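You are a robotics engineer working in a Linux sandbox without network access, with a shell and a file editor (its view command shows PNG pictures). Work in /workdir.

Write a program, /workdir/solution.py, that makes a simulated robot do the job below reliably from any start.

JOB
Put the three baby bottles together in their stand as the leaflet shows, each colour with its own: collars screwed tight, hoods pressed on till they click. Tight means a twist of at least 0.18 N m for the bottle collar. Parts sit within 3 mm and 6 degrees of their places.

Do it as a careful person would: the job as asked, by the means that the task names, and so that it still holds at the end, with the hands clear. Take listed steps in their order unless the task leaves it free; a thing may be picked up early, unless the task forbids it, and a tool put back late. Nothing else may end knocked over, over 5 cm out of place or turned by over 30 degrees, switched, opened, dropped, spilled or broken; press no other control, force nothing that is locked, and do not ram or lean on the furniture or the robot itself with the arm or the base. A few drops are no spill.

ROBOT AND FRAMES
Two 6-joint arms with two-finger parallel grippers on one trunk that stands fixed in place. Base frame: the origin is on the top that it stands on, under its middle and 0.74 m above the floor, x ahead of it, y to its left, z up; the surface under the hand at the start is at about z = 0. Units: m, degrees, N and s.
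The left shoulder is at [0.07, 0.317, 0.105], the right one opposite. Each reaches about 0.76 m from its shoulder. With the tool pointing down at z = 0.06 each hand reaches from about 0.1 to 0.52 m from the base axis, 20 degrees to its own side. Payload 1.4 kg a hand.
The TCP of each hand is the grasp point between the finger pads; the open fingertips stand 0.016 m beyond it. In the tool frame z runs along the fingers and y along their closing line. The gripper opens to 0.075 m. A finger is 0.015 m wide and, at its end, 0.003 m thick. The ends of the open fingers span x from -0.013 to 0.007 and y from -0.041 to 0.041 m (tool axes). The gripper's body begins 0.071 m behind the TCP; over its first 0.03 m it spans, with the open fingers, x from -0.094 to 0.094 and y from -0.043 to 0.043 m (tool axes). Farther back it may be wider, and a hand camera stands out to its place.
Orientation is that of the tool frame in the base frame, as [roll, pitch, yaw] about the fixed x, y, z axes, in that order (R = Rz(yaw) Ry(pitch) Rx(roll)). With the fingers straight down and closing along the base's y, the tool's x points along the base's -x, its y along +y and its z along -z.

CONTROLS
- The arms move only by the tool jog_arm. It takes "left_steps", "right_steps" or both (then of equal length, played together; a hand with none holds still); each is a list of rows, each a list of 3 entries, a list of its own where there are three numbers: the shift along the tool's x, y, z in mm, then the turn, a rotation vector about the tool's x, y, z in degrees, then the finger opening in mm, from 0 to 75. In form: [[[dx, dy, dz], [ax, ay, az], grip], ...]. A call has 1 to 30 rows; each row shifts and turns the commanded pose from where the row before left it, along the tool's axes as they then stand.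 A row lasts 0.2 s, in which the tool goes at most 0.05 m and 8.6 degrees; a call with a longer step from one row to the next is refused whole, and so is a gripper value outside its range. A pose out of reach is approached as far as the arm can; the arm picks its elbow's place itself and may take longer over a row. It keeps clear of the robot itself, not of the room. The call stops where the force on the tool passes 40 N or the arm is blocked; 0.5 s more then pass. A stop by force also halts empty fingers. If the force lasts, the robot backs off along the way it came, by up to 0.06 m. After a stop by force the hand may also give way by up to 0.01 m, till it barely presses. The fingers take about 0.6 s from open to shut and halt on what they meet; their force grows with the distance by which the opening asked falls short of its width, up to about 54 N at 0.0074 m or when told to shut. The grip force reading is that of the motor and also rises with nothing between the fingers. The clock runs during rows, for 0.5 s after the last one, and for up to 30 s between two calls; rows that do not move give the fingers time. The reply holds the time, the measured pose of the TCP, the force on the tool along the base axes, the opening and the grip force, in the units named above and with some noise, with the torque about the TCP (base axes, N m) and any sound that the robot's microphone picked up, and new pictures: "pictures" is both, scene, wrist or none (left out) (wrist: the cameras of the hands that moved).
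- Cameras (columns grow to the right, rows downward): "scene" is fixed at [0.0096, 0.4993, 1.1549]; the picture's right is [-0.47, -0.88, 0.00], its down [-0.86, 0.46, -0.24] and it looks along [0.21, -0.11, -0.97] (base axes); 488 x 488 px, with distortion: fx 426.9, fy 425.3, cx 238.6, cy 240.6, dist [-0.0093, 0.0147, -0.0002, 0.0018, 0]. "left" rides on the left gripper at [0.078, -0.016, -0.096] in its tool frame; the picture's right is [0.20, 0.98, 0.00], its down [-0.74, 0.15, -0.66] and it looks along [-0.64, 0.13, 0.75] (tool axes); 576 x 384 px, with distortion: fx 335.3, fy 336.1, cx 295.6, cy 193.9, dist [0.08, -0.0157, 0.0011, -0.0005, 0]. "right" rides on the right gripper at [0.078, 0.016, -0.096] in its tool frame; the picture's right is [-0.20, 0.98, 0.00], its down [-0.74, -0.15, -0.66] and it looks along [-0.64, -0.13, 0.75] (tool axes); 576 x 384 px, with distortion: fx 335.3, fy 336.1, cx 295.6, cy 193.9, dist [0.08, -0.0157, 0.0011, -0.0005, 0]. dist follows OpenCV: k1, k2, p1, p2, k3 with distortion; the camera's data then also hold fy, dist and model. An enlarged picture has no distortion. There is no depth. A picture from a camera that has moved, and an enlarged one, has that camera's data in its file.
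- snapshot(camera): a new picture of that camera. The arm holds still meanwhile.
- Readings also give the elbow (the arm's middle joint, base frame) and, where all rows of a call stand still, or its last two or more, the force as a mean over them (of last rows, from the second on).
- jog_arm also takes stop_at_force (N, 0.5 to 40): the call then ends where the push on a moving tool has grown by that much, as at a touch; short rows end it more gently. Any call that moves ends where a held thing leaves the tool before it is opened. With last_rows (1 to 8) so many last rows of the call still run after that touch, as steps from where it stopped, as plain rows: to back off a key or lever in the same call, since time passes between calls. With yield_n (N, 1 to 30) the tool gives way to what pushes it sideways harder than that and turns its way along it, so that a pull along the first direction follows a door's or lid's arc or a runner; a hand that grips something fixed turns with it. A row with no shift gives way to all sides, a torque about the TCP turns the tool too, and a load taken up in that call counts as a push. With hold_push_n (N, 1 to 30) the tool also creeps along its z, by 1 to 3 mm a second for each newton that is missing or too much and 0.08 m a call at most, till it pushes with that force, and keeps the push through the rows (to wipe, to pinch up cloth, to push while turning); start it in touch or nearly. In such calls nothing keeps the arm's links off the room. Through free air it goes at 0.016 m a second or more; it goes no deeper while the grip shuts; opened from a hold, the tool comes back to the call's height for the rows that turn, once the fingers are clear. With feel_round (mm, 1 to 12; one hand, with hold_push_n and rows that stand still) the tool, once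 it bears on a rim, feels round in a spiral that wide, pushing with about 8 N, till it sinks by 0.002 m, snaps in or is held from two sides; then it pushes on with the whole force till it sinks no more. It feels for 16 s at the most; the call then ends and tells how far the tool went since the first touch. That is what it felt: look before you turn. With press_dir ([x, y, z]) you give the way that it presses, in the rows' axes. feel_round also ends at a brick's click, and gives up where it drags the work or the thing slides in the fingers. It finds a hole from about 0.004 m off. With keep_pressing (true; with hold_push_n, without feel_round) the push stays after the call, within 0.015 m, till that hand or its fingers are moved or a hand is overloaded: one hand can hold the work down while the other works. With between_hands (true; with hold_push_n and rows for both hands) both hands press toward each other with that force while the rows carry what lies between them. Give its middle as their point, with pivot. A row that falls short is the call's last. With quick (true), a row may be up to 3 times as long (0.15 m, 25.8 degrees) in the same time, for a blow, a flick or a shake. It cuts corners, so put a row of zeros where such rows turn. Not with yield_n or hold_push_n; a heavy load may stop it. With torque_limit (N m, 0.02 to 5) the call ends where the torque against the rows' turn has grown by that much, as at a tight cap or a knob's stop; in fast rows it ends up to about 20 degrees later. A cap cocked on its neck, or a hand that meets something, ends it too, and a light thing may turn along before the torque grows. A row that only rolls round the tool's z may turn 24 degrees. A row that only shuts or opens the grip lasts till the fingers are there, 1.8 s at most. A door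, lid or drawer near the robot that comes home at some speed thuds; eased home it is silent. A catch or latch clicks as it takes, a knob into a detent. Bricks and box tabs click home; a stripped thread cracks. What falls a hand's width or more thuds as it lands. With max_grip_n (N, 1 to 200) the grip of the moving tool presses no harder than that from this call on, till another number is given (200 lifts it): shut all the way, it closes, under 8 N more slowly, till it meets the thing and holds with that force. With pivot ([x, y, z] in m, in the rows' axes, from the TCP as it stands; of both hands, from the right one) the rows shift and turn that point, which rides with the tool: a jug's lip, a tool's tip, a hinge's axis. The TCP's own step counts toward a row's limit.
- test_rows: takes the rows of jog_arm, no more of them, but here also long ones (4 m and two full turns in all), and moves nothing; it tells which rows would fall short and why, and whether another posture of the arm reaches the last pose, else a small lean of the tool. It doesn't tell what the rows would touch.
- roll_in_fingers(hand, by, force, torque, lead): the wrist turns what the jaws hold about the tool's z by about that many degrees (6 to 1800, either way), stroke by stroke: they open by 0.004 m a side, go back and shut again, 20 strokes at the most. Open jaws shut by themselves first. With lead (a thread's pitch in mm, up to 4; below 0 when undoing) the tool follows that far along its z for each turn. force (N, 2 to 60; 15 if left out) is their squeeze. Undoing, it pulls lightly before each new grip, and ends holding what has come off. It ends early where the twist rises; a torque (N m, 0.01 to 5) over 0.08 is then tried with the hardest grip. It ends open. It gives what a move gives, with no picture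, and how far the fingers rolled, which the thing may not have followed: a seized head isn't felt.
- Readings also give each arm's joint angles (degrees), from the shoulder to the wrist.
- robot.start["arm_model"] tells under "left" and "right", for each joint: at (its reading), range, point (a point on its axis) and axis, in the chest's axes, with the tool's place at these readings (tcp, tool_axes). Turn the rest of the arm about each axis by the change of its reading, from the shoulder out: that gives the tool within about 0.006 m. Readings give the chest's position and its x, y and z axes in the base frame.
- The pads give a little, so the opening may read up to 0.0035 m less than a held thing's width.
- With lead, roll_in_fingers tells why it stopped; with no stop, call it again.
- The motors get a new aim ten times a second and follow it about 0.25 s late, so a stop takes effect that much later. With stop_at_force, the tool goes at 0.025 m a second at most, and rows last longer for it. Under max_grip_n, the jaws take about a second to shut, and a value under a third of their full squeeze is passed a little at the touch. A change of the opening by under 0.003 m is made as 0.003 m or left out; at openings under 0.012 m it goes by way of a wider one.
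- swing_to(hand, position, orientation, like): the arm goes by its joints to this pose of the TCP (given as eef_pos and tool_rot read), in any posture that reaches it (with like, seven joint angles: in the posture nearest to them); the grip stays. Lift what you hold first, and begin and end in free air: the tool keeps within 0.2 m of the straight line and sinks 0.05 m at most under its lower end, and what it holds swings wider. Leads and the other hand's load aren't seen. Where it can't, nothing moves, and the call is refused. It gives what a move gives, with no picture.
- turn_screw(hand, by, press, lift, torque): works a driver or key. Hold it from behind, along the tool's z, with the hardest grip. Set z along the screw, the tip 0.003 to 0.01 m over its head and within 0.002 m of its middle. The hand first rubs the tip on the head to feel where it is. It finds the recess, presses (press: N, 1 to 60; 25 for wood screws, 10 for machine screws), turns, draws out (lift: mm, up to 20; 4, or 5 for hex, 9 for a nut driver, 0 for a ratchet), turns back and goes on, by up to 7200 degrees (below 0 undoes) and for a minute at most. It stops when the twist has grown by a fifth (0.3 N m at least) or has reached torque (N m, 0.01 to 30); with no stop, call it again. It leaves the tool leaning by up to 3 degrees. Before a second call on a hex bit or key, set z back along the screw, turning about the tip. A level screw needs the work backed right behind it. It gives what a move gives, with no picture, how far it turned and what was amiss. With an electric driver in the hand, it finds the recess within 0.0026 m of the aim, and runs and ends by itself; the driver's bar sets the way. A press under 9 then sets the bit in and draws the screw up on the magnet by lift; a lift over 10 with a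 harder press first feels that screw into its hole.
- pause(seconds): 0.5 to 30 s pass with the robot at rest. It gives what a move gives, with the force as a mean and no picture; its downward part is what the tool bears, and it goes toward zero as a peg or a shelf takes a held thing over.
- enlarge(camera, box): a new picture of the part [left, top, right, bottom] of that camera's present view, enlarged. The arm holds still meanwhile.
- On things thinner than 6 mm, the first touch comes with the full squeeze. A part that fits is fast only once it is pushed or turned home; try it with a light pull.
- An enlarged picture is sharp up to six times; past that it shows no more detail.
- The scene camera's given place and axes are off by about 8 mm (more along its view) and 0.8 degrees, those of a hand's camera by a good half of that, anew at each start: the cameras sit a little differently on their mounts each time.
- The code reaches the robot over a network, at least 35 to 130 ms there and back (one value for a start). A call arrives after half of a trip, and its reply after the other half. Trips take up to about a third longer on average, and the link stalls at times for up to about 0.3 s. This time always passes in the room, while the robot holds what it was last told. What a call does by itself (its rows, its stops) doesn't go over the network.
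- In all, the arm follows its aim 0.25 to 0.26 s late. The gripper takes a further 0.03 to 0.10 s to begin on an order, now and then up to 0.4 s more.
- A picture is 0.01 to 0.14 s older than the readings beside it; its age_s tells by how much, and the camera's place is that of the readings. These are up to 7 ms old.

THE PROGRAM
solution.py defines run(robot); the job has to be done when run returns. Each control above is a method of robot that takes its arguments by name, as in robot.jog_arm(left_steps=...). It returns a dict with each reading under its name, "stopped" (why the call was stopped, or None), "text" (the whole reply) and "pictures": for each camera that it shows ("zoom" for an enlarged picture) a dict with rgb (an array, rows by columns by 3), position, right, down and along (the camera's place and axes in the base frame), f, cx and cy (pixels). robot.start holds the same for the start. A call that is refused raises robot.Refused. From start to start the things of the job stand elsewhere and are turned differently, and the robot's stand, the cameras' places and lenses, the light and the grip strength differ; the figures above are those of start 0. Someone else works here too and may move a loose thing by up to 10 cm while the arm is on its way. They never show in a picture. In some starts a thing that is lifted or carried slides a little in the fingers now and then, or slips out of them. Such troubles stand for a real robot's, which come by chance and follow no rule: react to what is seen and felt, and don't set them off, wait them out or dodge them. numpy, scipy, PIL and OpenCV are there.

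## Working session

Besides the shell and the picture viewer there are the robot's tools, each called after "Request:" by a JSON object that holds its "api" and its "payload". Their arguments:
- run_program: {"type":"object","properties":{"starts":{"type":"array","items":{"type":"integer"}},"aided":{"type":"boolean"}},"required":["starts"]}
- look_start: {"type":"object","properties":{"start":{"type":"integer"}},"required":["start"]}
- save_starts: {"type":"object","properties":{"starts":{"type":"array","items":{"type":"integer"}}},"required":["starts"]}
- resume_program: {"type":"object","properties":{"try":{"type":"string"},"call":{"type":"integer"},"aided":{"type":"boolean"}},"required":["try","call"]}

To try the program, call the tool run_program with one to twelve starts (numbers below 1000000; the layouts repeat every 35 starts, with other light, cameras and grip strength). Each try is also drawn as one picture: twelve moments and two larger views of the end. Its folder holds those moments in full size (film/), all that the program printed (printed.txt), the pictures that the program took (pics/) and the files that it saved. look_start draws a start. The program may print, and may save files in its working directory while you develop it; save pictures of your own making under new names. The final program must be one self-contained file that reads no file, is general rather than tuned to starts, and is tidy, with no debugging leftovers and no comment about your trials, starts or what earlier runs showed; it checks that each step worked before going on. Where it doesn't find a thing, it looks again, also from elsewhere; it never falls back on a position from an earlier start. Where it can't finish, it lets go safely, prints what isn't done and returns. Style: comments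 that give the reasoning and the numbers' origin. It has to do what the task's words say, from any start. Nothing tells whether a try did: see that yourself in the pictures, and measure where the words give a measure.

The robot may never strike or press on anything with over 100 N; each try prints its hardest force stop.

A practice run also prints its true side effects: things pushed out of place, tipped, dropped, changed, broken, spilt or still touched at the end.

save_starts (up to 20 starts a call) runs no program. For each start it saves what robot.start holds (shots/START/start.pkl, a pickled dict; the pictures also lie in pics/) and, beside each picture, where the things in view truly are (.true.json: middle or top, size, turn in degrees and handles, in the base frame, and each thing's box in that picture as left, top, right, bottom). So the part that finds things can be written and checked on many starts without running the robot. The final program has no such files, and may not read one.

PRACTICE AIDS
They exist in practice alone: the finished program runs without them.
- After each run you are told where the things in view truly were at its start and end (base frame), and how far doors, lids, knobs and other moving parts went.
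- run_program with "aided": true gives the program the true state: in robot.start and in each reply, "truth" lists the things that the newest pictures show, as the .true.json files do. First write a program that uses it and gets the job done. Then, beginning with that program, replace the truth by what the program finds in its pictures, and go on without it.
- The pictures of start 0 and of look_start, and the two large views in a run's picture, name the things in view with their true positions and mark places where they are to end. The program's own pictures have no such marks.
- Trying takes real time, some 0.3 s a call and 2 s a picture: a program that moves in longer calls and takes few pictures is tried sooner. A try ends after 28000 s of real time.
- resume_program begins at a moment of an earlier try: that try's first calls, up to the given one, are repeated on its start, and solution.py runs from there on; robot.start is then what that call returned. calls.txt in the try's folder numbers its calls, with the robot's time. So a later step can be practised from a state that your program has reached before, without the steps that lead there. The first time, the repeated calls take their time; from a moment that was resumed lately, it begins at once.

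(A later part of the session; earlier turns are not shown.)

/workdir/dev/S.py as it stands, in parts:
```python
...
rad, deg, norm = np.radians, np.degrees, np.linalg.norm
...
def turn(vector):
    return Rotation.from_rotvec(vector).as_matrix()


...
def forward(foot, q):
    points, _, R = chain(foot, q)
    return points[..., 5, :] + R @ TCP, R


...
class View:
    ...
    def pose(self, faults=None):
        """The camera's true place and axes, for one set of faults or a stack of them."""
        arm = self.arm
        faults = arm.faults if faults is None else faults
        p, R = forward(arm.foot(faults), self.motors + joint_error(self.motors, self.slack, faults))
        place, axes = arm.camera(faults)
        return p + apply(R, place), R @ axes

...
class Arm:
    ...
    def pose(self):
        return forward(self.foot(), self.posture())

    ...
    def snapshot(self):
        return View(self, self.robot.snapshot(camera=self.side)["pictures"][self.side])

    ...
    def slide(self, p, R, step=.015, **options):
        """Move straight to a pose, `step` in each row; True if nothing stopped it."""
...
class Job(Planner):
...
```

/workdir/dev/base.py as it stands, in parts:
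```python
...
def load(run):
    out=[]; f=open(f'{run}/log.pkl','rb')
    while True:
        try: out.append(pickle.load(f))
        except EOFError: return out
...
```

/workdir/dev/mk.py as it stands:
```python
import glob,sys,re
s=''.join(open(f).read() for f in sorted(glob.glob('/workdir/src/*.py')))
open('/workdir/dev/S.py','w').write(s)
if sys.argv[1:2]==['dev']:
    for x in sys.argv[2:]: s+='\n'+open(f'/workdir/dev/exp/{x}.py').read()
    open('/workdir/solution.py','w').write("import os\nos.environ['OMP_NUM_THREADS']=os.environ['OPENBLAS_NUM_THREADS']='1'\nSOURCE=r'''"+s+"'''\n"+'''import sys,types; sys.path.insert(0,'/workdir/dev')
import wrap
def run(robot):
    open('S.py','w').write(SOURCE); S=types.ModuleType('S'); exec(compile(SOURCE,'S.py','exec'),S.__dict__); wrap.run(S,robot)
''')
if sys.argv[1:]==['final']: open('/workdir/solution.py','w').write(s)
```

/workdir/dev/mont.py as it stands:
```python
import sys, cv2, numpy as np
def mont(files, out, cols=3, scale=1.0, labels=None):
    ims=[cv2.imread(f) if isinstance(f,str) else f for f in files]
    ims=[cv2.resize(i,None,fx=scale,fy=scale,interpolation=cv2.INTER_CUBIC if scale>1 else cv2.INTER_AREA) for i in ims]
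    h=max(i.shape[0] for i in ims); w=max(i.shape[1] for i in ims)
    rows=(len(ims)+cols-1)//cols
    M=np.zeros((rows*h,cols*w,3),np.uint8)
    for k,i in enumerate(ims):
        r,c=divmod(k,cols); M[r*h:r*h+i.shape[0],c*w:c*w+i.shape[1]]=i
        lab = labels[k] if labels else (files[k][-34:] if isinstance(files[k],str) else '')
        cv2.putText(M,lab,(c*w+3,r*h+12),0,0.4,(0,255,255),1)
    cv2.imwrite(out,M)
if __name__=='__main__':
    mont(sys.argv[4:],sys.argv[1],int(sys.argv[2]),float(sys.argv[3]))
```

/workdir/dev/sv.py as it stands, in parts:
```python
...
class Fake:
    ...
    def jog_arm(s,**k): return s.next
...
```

View /workdir/v/a.png

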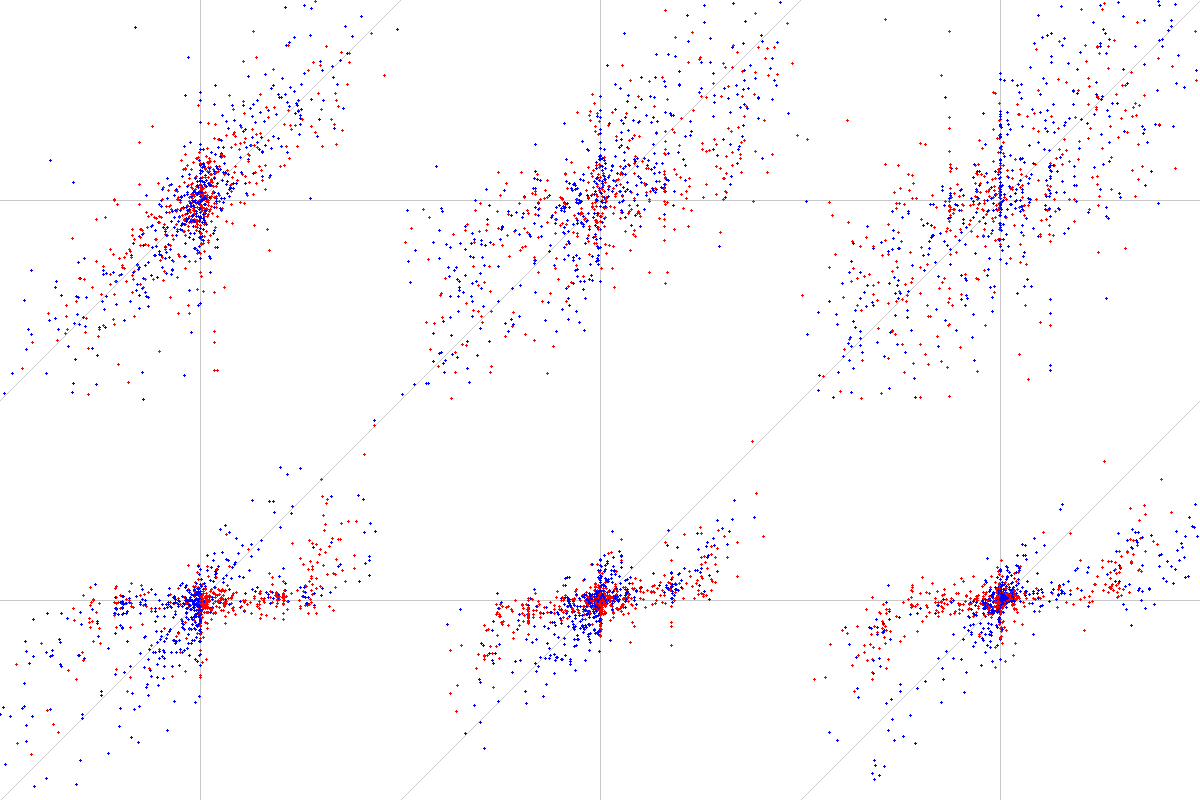

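```bash
cd /workdir; cat > /tmp/c.py <<'E'
import sys; sys.path.insert(0,'/workdir/dev')
from sv import *
def plays(run):
    f=open(run+'/plays.pkl','rb'); o=[]
    while True:
        try: o.append(pickle.load(f))
        except EOFError: return o
A=[p for s in (1,2,5,12) for p in plays(f'runs/022_start{s}')]
rows=[]
for o,p in zip(A,A[1:]):
    if not(p['ok'] and o['ok']) or p['k'].get('stop_at_force') or p['by'] not in('slide','set_grip') or o['side']!=p['side']: continue
    a,b=forward(0,p['aim0'])[0],forward(0,p['aim1'])[0]; r=deg((p['m1']-p['aim1'])-(p['m0']-p['aim0'])); 
    rows.append((1000*norm(b-a),*r[:3],*deg(p['m0']-p['aim0'])[:3],p['rest'],o['by']=='follow',deg(p['aim1']-p['aim0'])[0],deg(o['aim1']-o['aim0'])[0]))
rows=np.array(rows)
for lo,hi in((0,1e-6),(1e-6,.3),(.3,.6),(.6,1),(1,2),(2,4),(4,8),(8,20),(20,100)):
    m=(rows[:,0]>=lo)&(rows[:,0]<hi)&(rows[:,8]==0); print(lo,hi,m.sum(),'rms',rows[m,1:4].std(0).round(3),'corr with lag',[np.corrcoef(rows[m,1+j],rows[m,4+j])[0,1].round(2) for j in range(3)])
p=[p for p in plays('runs/022_start2') if 193<=p['n']<=233]
for x in p: print(x['n'],deg(x['aim1']-x['aim0']),deg(x['m1']-x['aim1']))
E
python3 /tmp/c.py | head -34
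```

```text
0 1e-06 407 rms [0.1  0.12 0.21] corr with lag [np.float64(-0.03), np.float64(-0.23), np.float64(-0.22)]
1e-06 0.3 6 rms [0.11 0.09 0.24] corr with lag [np.float64(0.1), np.float64(-0.97), np.float64(-0.71)]
0.3 0.6 11 rms [0.11 0.17 0.22] corr with lag [np.float64(0.23), np.float64(-0.38), np.float64(-0.14)]
0.6 1 44 rms [0.22 0.21 0.25] corr with lag [np.float64(-0.33), np.float64(-0.27), np.float64(-0.41)]
1 2 190 rms [0.19 0.23 0.29] corr with lag [np.float64(-0.22), np.float64(-0.2), np.float64(-0.17)]
2 4 434 rms [0.2  0.24 0.28] corr with lag [np.float64(-0.15), np.float64(-0.19), np.float64(-0.18)]
4 8 262 rms [0.15 0.25 0.31] corr with lag [np.float64(-0.24), np.float64(0.01), np.float64(-0.04)]
8 20 29 rms [0.16 0.3  0.29] corr with lag [np.float64(-0.35), np.float64(-0.07), np.float64(-0.28)]
20 100 207 rms [0.23 0.49 0.7 ] corr with lag [np.float64(-0.26), np.float64(-0.21), np.float64(0.04)]
193 [ 67.62 -48.75  27.07 -62.53  24.23 -13.47] [ 0.2   0.55 -1.62  3.37  0.09  1.56]
195 [-0.49 -0.54  5.52 -6.63 -0.64 -1.12] [ 0.5   0.43 -1.54  2.85  0.84  1.88]
196 [-0.24  0.33  0.    0.   -0.38  0.  ] [ 0.6   0.43 -1.24  2.43  1.14  1.66]
197 [-0.07 -0.47  0.    0.   -0.11  0.  ] [ 0.68  0.47 -1.42  2.43  0.99  1.62]
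198 [-0.01  0.49  0.    0.    0.14  0.  ] [ 0.27 -0.02 -0.94  2.25  0.68  1.42]
200 [ 0.59  0.2  -0.05 -0.    0.85 -0.01] [ 0.57  0.19 -0.95  2.23  0.49  1.49]
201 [-0.67 -0.49  0.02  0.   -1.2   0.  ] [ 0.41  0.06 -0.94  2.19  0.9   1.43]
202 [ 0.53  0.67 -0.    0.    1.12 -0.  ] [ 0.21  0.28 -1.09  2.17 -0.01  1.45]
203 [ 0.14 -0.76  0.11  0.    0.2   0.  ] [ 0.2   0.71 -1.28  2.18  0.02  1.49]
205 [ 0.03 -0.21 -0.03 -0.02 -0.   -0.01] [ 0.38  0.51 -1.32  2.28  0.15  1.47]
206 [-0.49  0.48  0.03  0.   -0.78  0.  ] [ 0.62 -0.1  -1.09  2.25  0.88  1.45]
207 [-0.14  0.35 -0.06  0.   -0.14 -0.  ] [ 0.56  0.29 -1.22  2.2   1.01  1.5 ]
208 [ 0.01 -0.67  0.08  0.   -0.09  0.  ] [ 0.18  0.3  -1.35  2.18  0.68  1.41]
210 [ 0.66  0.82  2.09 -2.39  1.07 -0.  ] [ 0.09  0.16 -1.48  2.95 -0.05  1.42]
211 [ 0.04 -0.3   0.    0.    0.01  0.  ] [ 0.2   0.47 -1.5   2.66  0.08  1.48]
212 [-0.32 -0.14  0.    0.   -0.82 -0.  ] [ 0.22  0.43 -1.29  2.53  0.61  1.47]
213 [-0.06  0.08  0.    0.    0.35  0.  ] [ 0.49  0.29 -1.33  2.52  0.47  1.47]
215 [-0.18  0.26 -0.    0.01 -0.28  0.  ] [ 0.55  0.21 -1.34  2.55  0.63  1.42]
216 [-0.13 -0.09  0.   -0.01 -0.01 -0.  ] [ 0.63  0.08 -1.27  2.51  0.87  1.54]
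217 [-0.1   0.27 -0.    0.01 -0.34  0.  ] [ 0.68 -0.2  -1.02  2.46  1.07  1.47]
218 [ 0.02  0.19 -0.03 -0.01 -0.04 -0.  ] [ 0.56 -0.04 -1.08  2.51  1.01  1.45]
220 [ 0.13 -0.53  0.13 -0.04  0.28 -0.01] [ 0.34  0.39 -1.55  2.6   0.76  1.43]
221 [ 0.39 -0.17 -0.02  0.    0.08  0.  ] [ 0.31  0.03 -1.25  2.54  0.65  1.44]
222 [0.03 0.63 0.02 0.   0.17 0.  ] [ 0.58  0.01 -1.41  2.58  0.76  1.48]
223 [-0.57 -0.51 -0.02  0.   -0.82  0.  ] [ 0.83  0.14 -1.23  2.51  1.37  1.44]
```

```bash
cd /workdir; cat > dev/exp/noise.py <<'E'
def run(robot):
    job = Job(robot); arm=job.arms[1]; p,R=arm.pose(); arm.slide(p+[0,0,.04],turn([0,-.3,0])@R)
    def rec(name,f,n):
        P=[]
        for i in range(n):
            r=f(); P.append(r['right_eef_pos'] if 'right_eef_pos' in r else r['pictures']['right']['position'])
        P=1000*np.array(P); print(name,'sd',P.std(0),'step',np.diff(P,axis=0).std(0),'step3',(P[3:]-P[:-3]).std(0),'z',(P[:12,2]-P[0,2]).round(1))
    z=[[0,0,0],[0,0,0],75]
    rec('rest1',lambda:robot.jog_arm(right_steps=[z]),25)
    rec('pause',lambda:robot.pause(seconds=1),12)
    rec('snap',lambda:robot.snapshot(camera='right'),8)
    rec('rest5',lambda:robot.jog_arm(right_steps=[z]*5),15)
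    rec('tiny',lambda:robot.jog_arm(right_steps=[[[0,0,.01],[0,0,0],75],z]),25)
    rec('forth and back',lambda:robot.jog_arm(right_steps=[[[0,0,3],[0,0,0],75],[[0,0,-3],[0,0,0],75],z]),25)
    rec('same, stop',lambda:robot.jog_arm(right_steps=[[[0,0,3],[0,0,0],75],[[0,0,-3],[0,0,0],75],z],stop_at_force=20),20)
    rec('other arm',lambda:robot.jog_arm(left_steps=[z]),8)
    print(list(robot.snapshot(camera='right')))
E
python3 dev/mk.py dev noise
```

```text
(no output)
```

Request:
{"api": "run_program", "payload": {"starts": [2], "aided": true}}

```text
start 2: the program crashed; ended at 152 s after 140 calls; force stops 0; side effects: none; picture: runs/023_start2/film.png
truly, at the start (base frame, m): bottle stand middle [0.374, 0.225, 0.016], turned -72.0 degrees; baby bottle middle [0.31, 0.734, 0.026], turned 2.0 degrees; bottle vent middle [0.114, 0.434, 0.012], turned 172.0 degrees; bottle teat middle [0.187, 0.473, 0.027], turned -59.0 degrees; baby bottle middle [0.565, 0.492, 0.026], turned 93.0 degrees; bottle vent middle [0.397, 0.605, 0.02], turned -7.0 degrees; bottle teat middle [0.369, 0.449, 0.027], turned 28.0 degrees; baby bottle middle [0.076, 0.549, 0.026], turned -82.0 degrees; bottle vent middle [0.291, 0.452, 0.02], turned 163.0 degrees; bottle teat middle [0.461, 0.417, 0.027], turned -118.0 degrees; bottle collar middle [0.462, -0.045, 0.022], turned -46.0 degrees; teat hood middle [0.322, -0.051, 0.032], turned -173.0 degrees; teat hood middle [0.329, 0.018, 0.032], turned 86.0 degrees; bottle collar middle [0.312, -0.23, 0.019], turned -67.0 degrees; teat hood middle [0.179, -0.166, 0.032], turned 163.0 degrees; drying board middle [0.325, -0.095, 0.004], turned -90.0 degrees
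truly, at the end (base frame, m): bottle stand middle [0.374, 0.225, 0.016], turned -72.0 degrees; baby bottle middle [0.31, 0.734, 0.026], turned 2.0 degrees; bottle vent middle [0.114, 0.434, 0.012], turned 172.0 degrees; bottle teat middle [0.187, 0.473, 0.027], turned -59.0 degrees; baby bottle middle [0.565, 0.492, 0.026], turned 93.0 degrees; bottle vent middle [0.397, 0.605, 0.02], turned -7.0 degrees; bottle teat middle [0.369, 0.449, 0.027], turned 28.0 degrees; baby bottle middle [0.076, 0.549, 0.026], turned -82.0 degrees; bottle vent middle [0.291, 0.452, 0.02], turned 163.0 degrees; bottle teat middle [0.461, 0.417, 0.027], turned -118.0 degrees; bottle collar middle [0.462, -0.045, 0.022], turned -46.0 degrees; teat hood middle [0.322, -0.051, 0.032], turned -173.0 degrees; teat hood middle [0.329, 0.018, 0.032], turned 86.0 degrees; bottle collar middle [0.312, -0.23, 0.019], turned -67.0 degrees; teat hood middle [0.179, -0.166, 0.032], turned 163.0 degrees; leaflet middle [0.616, 0.143, 0.133], turned -89.0 degrees
Traceback (most recent call last):
  File "solution.py", line 1994, in run
    open('S.py','w').write(SOURCE); S=types.ModuleType('S'); exec(compile(SOURCE,'S.py','exec'),S.__dict__); wrap.run(S,robot)
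                                                                                                             ~~~~~~~~^^^^^^^^^
  File "/workdir/dev/wrap.py", line 75, in run
    j=G.get('job'); print('END',{c:len(s)-1 for c,s in j.stacks.items()},len(j.fast),'troubles',G.get('troubles',0),'calls',r.n,'robot',round(r.last['time_s']),'wall',round(time.time()-t0),'cpu',round(time.process_time()))
                                                       ^^^^^^^^
AttributeError: 'NoneType' object has no attribute 'stacks'
```

```bash
cd /workdir; cat runs/023_start2/trace.txt
```

```text
[26 22s] rest1 sd [0.08 0.04 0.07] step [0.03 0.02 0.04] step3 [0.05 0.03 0.06] z [ 0.   0.   0.  -0.1 -0.1 -0.1  0.   0.   0.   0.   0.   0. ]
[38 41s] pause sd [0.05 0.05 0.1 ] step [0.03 0.03 0.04] step3 [0.05 0.05 0.04] z [0.  0.  0.1 0.1 0.1 0.1 0.2 0.2 0.2 0.2 0.3 0.3]
[46 41s] snap sd [0. 0. 0.] step [0. 0. 0.] step3 [0. 0. 0.] z [0. 0. 0. 0. 0. 0. 0. 0.]
[61 66s] rest5 sd [0.04 0.05 0.05] step [0.03 0.03 0.03] step3 [0.04 0.05 0.04] z [0.  0.  0.  0.  0.  0.  0.  0.  0.1 0.1 0.1 0.1]
[86 91s] tiny sd [0.07 0.   0.05] step [0.03 0.   0.02] step3 [0.04 0.   0.03] z [0. 0. 0. 0. 0. 0. 0. 0. 0. 0. 0. 0.]
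[111 121s] forth and back sd [0.38 0.3  0.61] step [0.37 0.45 0.5 ] step3 [0.53 0.5  0.75] z [ 0.  -0.5 -0.6 -0.7 -0.6 -0.7 -0.2  0.   0.2  0.  -0.6 -1.1]
[131 145s] same, stop sd [0.37 0.36 0.4 ] step [0.36 0.5  0.44] step3 [0.46 0.57 0.48] z [ 0.   0.8  0.   0.3  0.5  0.5  0.3  0.3 -0.2 -0.4 -0.2 -0.2]
[139 151s] other arm sd [0.09 0.   0.1 ] step [0.05 0.   0.05] step3 [0.   0.   0.04] z [0.  0.  0.1 0.1 0.2 0.2 0.2 0.3]
[140 151s] ['stopped', 'text', 'taken', 'truth', 'pictures']
```

```bash
cd /workdir; ls; wc -l src/*.py; cat dev/mk.py; cat dev/ed.py
```

```text
dev
old
pics
runs
shots
solution.py
src
start0
v
    73 src/00_head.py
    67 src/10_kin.py
    83 src/15_parts.py
    57 src/17_hand.py
    27 src/18_faults.py
   374 src/20_sight.py
   248 src/30_world.py
   105 src/40_plan.py
   169 src/45_arm.py
    91 src/47_hold.py
   158 src/50_job.py
   517 src/60_job.py
  1969 total
import glob,sys,re
s=''.join(open(f).read() for f in sorted(glob.glob('/workdir/src/*.py')))
open('/workdir/dev/S.py','w').write(s)
if sys.argv[1:2]==['dev']:
    for x in sys.argv[2:]: s+='\n'+open(f'/workdir/dev/exp/{x}.py').read()
    open('/workdir/solution.py','w').write("import os\nos.environ['OMP_NUM_THREADS']=os.environ['OPENBLAS_NUM_THREADS']='1'\nSOURCE=r'''"+s+"'''\n"+'''import sys,types; sys.path.insert(0,'/workdir/dev')
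import wrap
def run(robot):
    open('S.py','w').write(SOURCE); S=types.ModuleType('S'); exec(compile(SOURCE,'S.py','exec'),S.__dict__); wrap.run(S,robot)
''')
if sys.argv[1:]==['final']: open('/workdir/solution.py','w').write(s)
def sub(f,a,b,n=1):
    f='/workdir/src/'+[x for x in __import__('os').listdir('/workdir/src') if x.startswith(str(f))][0]
    s=open(f).read(); assert a in s,(f,a); assert n==0 or s.count(a)==1,(f,a,s.count(a)); open(f,'w').write(s.replace(a,b))
def between(f,a,b,new):
    f='/workdir/src/'+[x for x in __import__('os').listdir('/workdir/src') if x.startswith(str(f))][0]
    s=open(f).read(); i=s.index(a); j=s.index(b,i) if b else len(s); open(f,'w').write(s[:i]+new+s[j:])
```

```bash
cd /workdir; cat src/00_head.py src/15_parts.py src/18_faults.py src/45_arm.py
```

```text
from collections import Counter, namedtuple
from contextlib import suppress
from copy import copy

import cv2
import numpy as np
from scipy.linalg import block_diag
from scipy.ndimage import map_coordinates
from scipy.optimize import least_squares
from scipy.spatial import ConvexHull
from scipy.spatial.transform import Rotation

rad, deg, norm = np.radians, np.degrees, np.linalg.norm
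UP = np.array([0., 0., 1.])
SIDES = ("left", "right")
CHANCE = np.random.default_rng(0)


class Trouble(Exception):
    """A step did not come out as it should; the caller looks again and tries anew."""


# ------------------------------------------------------------------------------ geometry

def unit(v):
    return v / np.maximum(norm(v, axis=-1, keepdims=True), 1e-12)


def about(axis, angle):
    """Rotation matrices round coordinate axis 0, 1 or 2."""
    angle = np.asarray(angle, float)
    i, j = (axis + 1) % 3, (axis + 2) % 3
    R = np.zeros(angle.shape + (3, 3))
    R[..., axis, axis] = 1
    R[..., i, i] = R[..., j, j] = np.cos(angle)
    R[..., j, i] = np.sin(angle)
    R[..., i, j] = -R[..., j, i]
    return R


def turn(vector):
    return Rotation.from_rotvec(vector).as_matrix()


def turn_of(R):
    return Rotation.from_matrix(R).as_rotvec()


def apply(R, v):
    return (R @ np.asarray(v)[..., None])[..., 0]


def angle_between(a, b):
    return np.arccos(np.clip(np.sum(a * b, -1), -1, 1))


def swing(a, b):
    """The least rotation that takes direction a to direction b."""
    return turn(unit(np.cross(a, b) + [0, 1e-9, 0]) * angle_between(a, b)[..., None])


def frame(axis):
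    """The frame whose z is the axis and whose y is level."""
    return about(2, np.arctan2(axis[..., 1], axis[..., 0])) @ about(1, angle_between(axis, UP))


def ramp(x, low, high):
    return np.clip((x - low) / (high - low), 0, 1)


def camera_pose(picture):
    axes = np.array([picture["right"], picture["down"], picture["along"]]).T
    return np.array(picture["position"]), turn(turn_of(axes))


# ------------------------------------------------------------------------------ the parts
# Every part is a solid of revolution. OUTLINE: (radius, height) in mm up its opaque skin,
# measured on enlarged pictures. BULK: cylinders (radius, from, to) in mm that enclose it.
# A part's place is the middle of its foot, its axis points to its top.

OUTLINE = {
    "bottle": [(26, 54.7), (26, 82.6)],              # the rest of it is clear plastic
    "vent": [(0, 0), (3, 0), (4, 1), (4, 47.3), (15, 66.8), (15, 71), (18.4, 71), (18.4, 79.3),
             (8.6, 79.3), (8.6, 83), (0, 83)],
    "teat": [(0, 0), (18.5, 0), (18.5, 2.5), (13.8, 2.5), (13.8, 10.2), (12.9, 13), (6.4, 20.6),
             (5.2, 24), (6.2, 31.5), (5.6, 33.8), (3, 36.6), (0, 37)],
    "collar": [(20, 0), (25.4, 0), (26.1, 1.2), (26.1, 18.8), (25.5, 19.4), (22.3, 19.4), (22.5, 25.7),
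               (21.6, 26.7), (14.5, 26.7), (14.5, 24.7), (20, 24.7), (20, 0)],
    "hood": [(0, 45), (23, 45), (23, 0), (25.8, 0), (25.8, 40.7), (19.8, 46.6), (0, 46.6)],
    "ring": [(26.5, 0), (31, 0), (31, 23), (27.7, 23), (26.5, 21.4), (26.5, 0)]}
# A bottle's clear wall pales what lies behind it, so it counts as hiding that.
COVER = {**OUTLINE, "bottle": [(0, 0), (25.5, 0), (26, 85), (18.5, 98), (18.5, 110), (0, 110)]}
PRINTED = {"bottle": [(25.75, 15.4), (25.75, 27.8), (25.75, 40.2)]}       # the measuring lines
BULK = {"bottle": [(26, 0, 92), (19, 92, 110)], "vent": [(4.5, 0, 50), (11, 50, 61), (18.5, 61, 83)],
        "teat": [(18.5, 0, 2.5), (14, 0, 17), (6.5, 17, 37)], "collar": [(26.1, 0, 27)],
        "hood": [(26, 0, 47)], "ring": [(31, -8, 23)]}
MIDDLE = {"bottle": .0687, "vent": .062, "teat": .01, "collar": .013, "hood": .023, "ring": .012}    # of what shows
COLOURS = ("green", "pink", "yellow")
KINDS = {"pink": ("ring", "bottle", "collar", "hood"), "green": ("ring", "bottle", "collar", "hood"),
         "yellow": ("ring", "bottle", "collar", "hood"), "blue": ("vent",), "beige": ("teat",)}
PEG_TOP, PEG_RADIUS, PEG_PITCH = .044, .0085, .105  # the three drying pegs on one of the boards
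BOARD = .008                                        # thickness of the boards and the stand's plate


class Thing:
    """A part in some frame: the base's, a camera's, or the tool's if an arm is its holder."""

    def __init__(self, kind, colour, place, axis, dent=0 * UP):
        self.kind, self.colour, self.place, self.axis = kind, colour, place, axis
        self.dent = dent                            # a grip flattens rubber along this, by its length squared
        self.holder, self.seated = None, False
        self.credit = 0                             # grows with each sighting, drops with each miss
        self.best = 0                               # its best score in any picture
        self.sense = 0                              # evidence that a lying bottle is this way round
        self.rested = False                         # whether the filter knows that it touches the table

    def __str__(self):
        return f"{self.colour} {self.kind}"

    def at(self, height):
        return self.place + height * self.axis

    def middle(self):
        return self.at(MIDDLE[self.kind])

    def axes(self):
        return (np.eye(3) - np.outer(self.dent, self.dent)) @ frame(self.axis)

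    def state(self):
        return np.r_[self.place, self.axis]

    def nudge(self, change):
        self.place, self.axis = self.place + change[:3], unit(self.axis + change[3:])

    def carried(self, p, R):
        """The same part, seen from outside a frame that stands at p, R."""
        return Thing(self.kind, self.colour, p + R @ self.place, R @ self.axis, R @ self.dent)

    def within(self, p, R):
        return self.carried(-R.T @ p, R.T)

    def reversed(self):
        return Thing(self.kind, self.colour, self.at(2 * MIDDLE[self.kind]), -self.axis)

    def lowest(self):
        """Radius and height of the rim that comes nearest the table, and that rim's lowest z."""
        r, h = np.array([(r, h) for r, *ends in BULK[self.kind] for h in ends]).T / 1000
        z = self.place[2] + h * self.axis[2] - r * np.hypot(*self.axis[:2])
        return r[z.argmin()], h[z.argmin()], z.min()

    def spread(self, shift, tilt):
        """Covariance of the state for these likely shifts (m) and tilts (rad) about the middle."""
        lever = np.vstack([-MIDDLE[self.kind] * np.eye(3), np.eye(3)])
        covariance = lever @ (tilt ** 2 * (np.eye(3) - np.outer(self.axis, self.axis)) + 1e-8 * np.eye(3)) @ lever.T
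        covariance[:3, :3] += np.diag(np.square(shift) * np.ones(3))
        return covariance


# ------------------------------------------------------------------------------ the arms' faults
# What separates an arm's readings from the truth, and the size to expect of each: the joints'
# zero offsets, their sag per N m, half their play, a rest that wanders as the posture changes,
# the shift and turn of the camera's mount, and a shift of the whole arm.

OFFSET, SAG, PLAY, WANDER, MOUNT_SHIFT, MOUNT_TURN, FOOT = (
    slice(a, b) for a, b in ((0, 6), (6, 12), (12, 18), (18, 24), (24, 27), (27, 30), (30, 33)))
FAULT_SPREAD = np.r_[rad([.5, .5, .5, 2.3, 2, 2.2]), rad([1e-3, .05, .07, .3, 1, 1e-3]), rad([.05] + [.03] * 5),
                     rad([.07, .07, .07, .12, .12, .12]), [.005] * 3, rad([.5] * 3), [.003] * 3]
USUAL_PLAY = rad([.11] + [.02] * 5)


def joint_error(motors, slack, faults):
    return (faults[..., OFFSET] + faults[..., SAG] * weight_torque(motors)
            + faults[..., PLAY] * slack + faults[..., WANDER])


def fault_covariance():
    """The readings put the TCP within a few mm although the wrist is degrees off: so, with the
    tool upright in the middle of the arm's range, the shift makes up for the joints' errors."""
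    middle = np.array([.34, 0, .13])
    q = inverse(0, middle, about(1, np.pi))
    mixing = np.diag(FAULT_SPREAD)
    mixing[FOOT] -= jacobian(0, q, middle).T @ (mixing[OFFSET] + weight_torque(q)[:, None] * mixing[SAG])
    return mixing @ mixing.T


# ------------------------------------------------------------------------------ driving an arm

# Measured on the joints: their stiffness (N m/rad), how far friction makes each trail its aim
# (a little under the mean, so as never to overdo it), and the most that it is off in free air.
STIFFNESS = np.array([350, 350, 350, 20, 12, 10])
FRICTION = rad([.03, .13, .1, .42, .36, .44])
SLOP = rad([.7, .8, 1, 1.4, 1, 1.1])


class Arm:
    """One arm. Poses and postures are the true ones, that is the readings put right by `faults`."""

    def __init__(self, robot, side):
        self.robot, self.side = robot, side
        self.faults = np.zeros(len(FAULT_SPREAD))
        self.faults[PLAY] = USUAL_PLAY
        self.slack = np.zeros(6)                    # which flank of its play each joint rests on
        self.drag = np.zeros(6)                     # which way its motor pulls against friction
        self.grip, self.heard, self.halt, self.wood = OPEN, "", None, None
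        self.load, self.gripped = None, None        # the held part, and its pose when it was gripped
        self.goal, self.shunned = None, []          # the posture that it works at, and those that led to trouble
        self.read(robot.start)
        self.aim = self.motors.copy()               # the posture that the motors were last given
        p, R = forward(BASE[side], self.motors)
        place, axes = camera_pose(robot.start["pictures"][side])
        self.mount = R.T @ (place - p), R.T @ axes

    def read(self, reply):
        self.reply = reply
        self.heard += str(reply.get("heard") or "")
        j = self.reading("joint angles")
        self.motors = rad([j[0], j[1], j[3], j[4], j[5] - 90, j[6]])
        if self.side == "left":
            self.motors *= [-1, 1, 1, 1, -1, -1]
        # The pose is given more finely than the joint angles are.
        fine = inverse(BASE[self.side], self.reading("eef_pos"),
                       Rotation.from_euler("xyz", rad(self.reading("tool_rot"))).as_matrix())
        if abs(fine - self.motors).max() < .003:
            self.motors = fine
        self.opening = float(self.reading("opening"))

    def reading(self, name):
        return np.array(self.reply[f"{self.side}_{name}"])

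    def posture(self):
        return self.motors + joint_error(self.motors, self.slack, self.faults)

    def foot(self, faults=None):
        return BASE[self.side] + (self.faults if faults is None else faults)[..., FOOT]

    def pose(self):
        return forward(self.foot(), self.posture())

    def camera(self, faults=None):
        """The camera's true place and axes on the tool."""
        faults = self.faults if faults is None else faults
        return self.mount[0] + faults[..., MOUNT_SHIFT], turn(faults[..., MOUNT_TURN]) @ self.mount[1]

    def snapshot(self):
        return View(self, self.robot.snapshot(camera=self.side)["pictures"][self.side])

    def motors_for(self, q):
        return q - joint_error(q - self.faults[OFFSET], 0, self.faults)

    def leeway(self, q):
        """How far (rad) each posture of a stack is from the ends of the joints; -1 if there is none."""
        m = q - self.faults[OFFSET]
        room = np.minimum(m - LOWEST[self.side], HIGHEST[self.side] - m)
        room[..., 2] = np.minimum(room[..., 2], m[..., 2] - FOREARM_BEND - rad(12))     # arm stretched
        return np.nan_to_num(room.min(-1), nan=-1)

    def balls(self):
        return hand_balls(self.side, max(self.opening, self.grip), self.load)

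    def play(self, aims, rest=2, **options):
        """Send the motors through these postures; True if nothing stopped them."""
        way, before = [self.aim], self.motors
        for aim in aims:
            if np.isnan(aim).any():
                raise Trouble(f"the {self.side} arm does not reach")
            way += list(steps_between(way[-1], aim, .048, rad(8.3)))
        way = np.array(way + rest * way[-1:])
        p, R = forward(0, way)
        back = R[:-1].swapaxes(1, 2)
        rows = [[shift.tolist(), angle.tolist(), 1000 * self.grip] for shift, angle in
                zip(1000 * apply(back, np.diff(p, axis=0)), deg(turn_of(back @ R[1:])))]
        for first in range(0, len(rows), 30):
            try:
                self.read(self.robot.jog_arm(**{f"{self.side}_steps": rows[first:first + 30]}, **options))
            except self.robot.Refused as refusal:
                self.aim = way[first]
                raise Trouble(f"the robot refused a move: {refusal}")
            self.halt = self.reply["stopped"] or "out of reach" * ("out of reach" in self.reply["text"])
            if self.halt:
                break
        if "row's line" in self.halt:               # after a touch the aim stays on the way, else it is the posture
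            way = np.linspace(way[:-1], way[1:], 16, axis=1).reshape(-1, 6)
            way = way[:1 + norm(forward(0, way)[0] - forward(0, self.motors)[0], axis=1).argmin()]
        elif self.halt:
            way = self.motors[None]
        for step in np.diff(way, axis=0):
            self.drag = np.clip(self.drag + step / FRICTION, -1, 1)
        self.aim, self.drag = way[-1], self.drag * (len(way) > 1)
        # A joint rests on the flank that its last sizeable move pushed it to.
        way = np.array([before, *way[1:]])
        for j in range(6):
            far = np.nonzero(abs(way[:, j] - self.motors[j]) > SLOP[j])[0]
            moved = self.motors[j] - way[far[-1] if len(far) else 0, j]
            self.slack[j] = np.clip(self.slack[j] - moved / rad(.12), -1, 1)
        return not self.halt

    def expect(self, through):
        if not through:
            raise Trouble(f"the {self.side} arm was {self.halt}")

    def follow(self, corners):
        """Go through true postures in free air, each joint straight from one to the next."""
        aims = [self.aim]
        for q in corners:
            aims += list(steps_between(aims[-1], self.motors_for(q), .046, rad(8)))
        # Half steps at both ends keep the start and the stop soft.
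        if len(aims) > 3:
            aims = [aims[0], .6 * aims[0] + .4 * aims[1], *aims[1:-1], .3 * aims[-2] + .7 * aims[-1], aims[-1]]
        self.expect(self.play(aims[1:]))
        # Rows are steps from an aim that no reading tells. Far more lag than is usual is a wrong idea of it.
        self.aim = self.motors + np.clip(self.aim - self.motors, -2 * SLOP, 2 * SLOP)

    def slide(self, p, R, step=.015, **options):
        """Move straight to a pose, `step` in each row; True if nothing stopped it."""
        now, (p0, R0) = self.posture(), self.pose()
        w = turn_of(R @ R0.T)
        t = np.linspace(0, 1, int(max(norm(p - p0) / step, norm(w) / min(6 * step, .12))) + 2)[1:, None]
        q = inverse(self.foot(), p0 + t * (p - p0), turn(t * w) @ R0)
        if self.leeway(q).min() < -.02:
            raise Trouble(f"the {self.side} arm does not reach")
        # The motors' lag behind their aim is carried along, or the tool would swerve by as much,
        # and a joint that turns back first has to cross its friction and its play.
        lag, sense = self.aim - self.motors_for(now), np.sign(np.diff(q, axis=0, prepend=now[None]))
        crossing = FRICTION * (sense - self.drag) + self.faults[PLAY] * (sense + self.slack)
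        lag = lag + t * (np.clip(lag, -SLOP, SLOP) - lag) + crossing * ramp(abs(q - now), rad(.03), rad(.15))
        return self.play(self.motors_for(q) + lag, **options)

    def settle(self, p, R, within=.0007, tries=4):
        """Slide to a pose again and again, till the readings say that the tool is there."""
        for _ in range(tries):
            now, R_now = self.pose()
            if norm(now - p) < within and norm(turn_of(R_now.T @ R)) < 20 * within:
                break
            self.expect(self.slide(p, R, .012, rest=1))

    def yielding(self, q, point, force):
        """How far the joints give in these postures while a point on the tool pushes down. Aiming
        beyond by just that makes the push upright; a deeper aim alone would push along the hand."""
        p, R = forward(self.foot(), q)
        return -force * jacobian(self.foot(), q, p + R @ point)[..., 2] / STIFFNESS

    def set_grip(self, opening, force=200):
        """The jaws may begin late, so this waits till they stand still."""
        self.grip = opening
        self.play([], max_grip_n=force)
        for _ in range(3):
            before = self.opening
            if abs(before - opening) < .002:
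                break
            self.play([], rest=1)
            if abs(before - self.opening) < .0003:
                break
```

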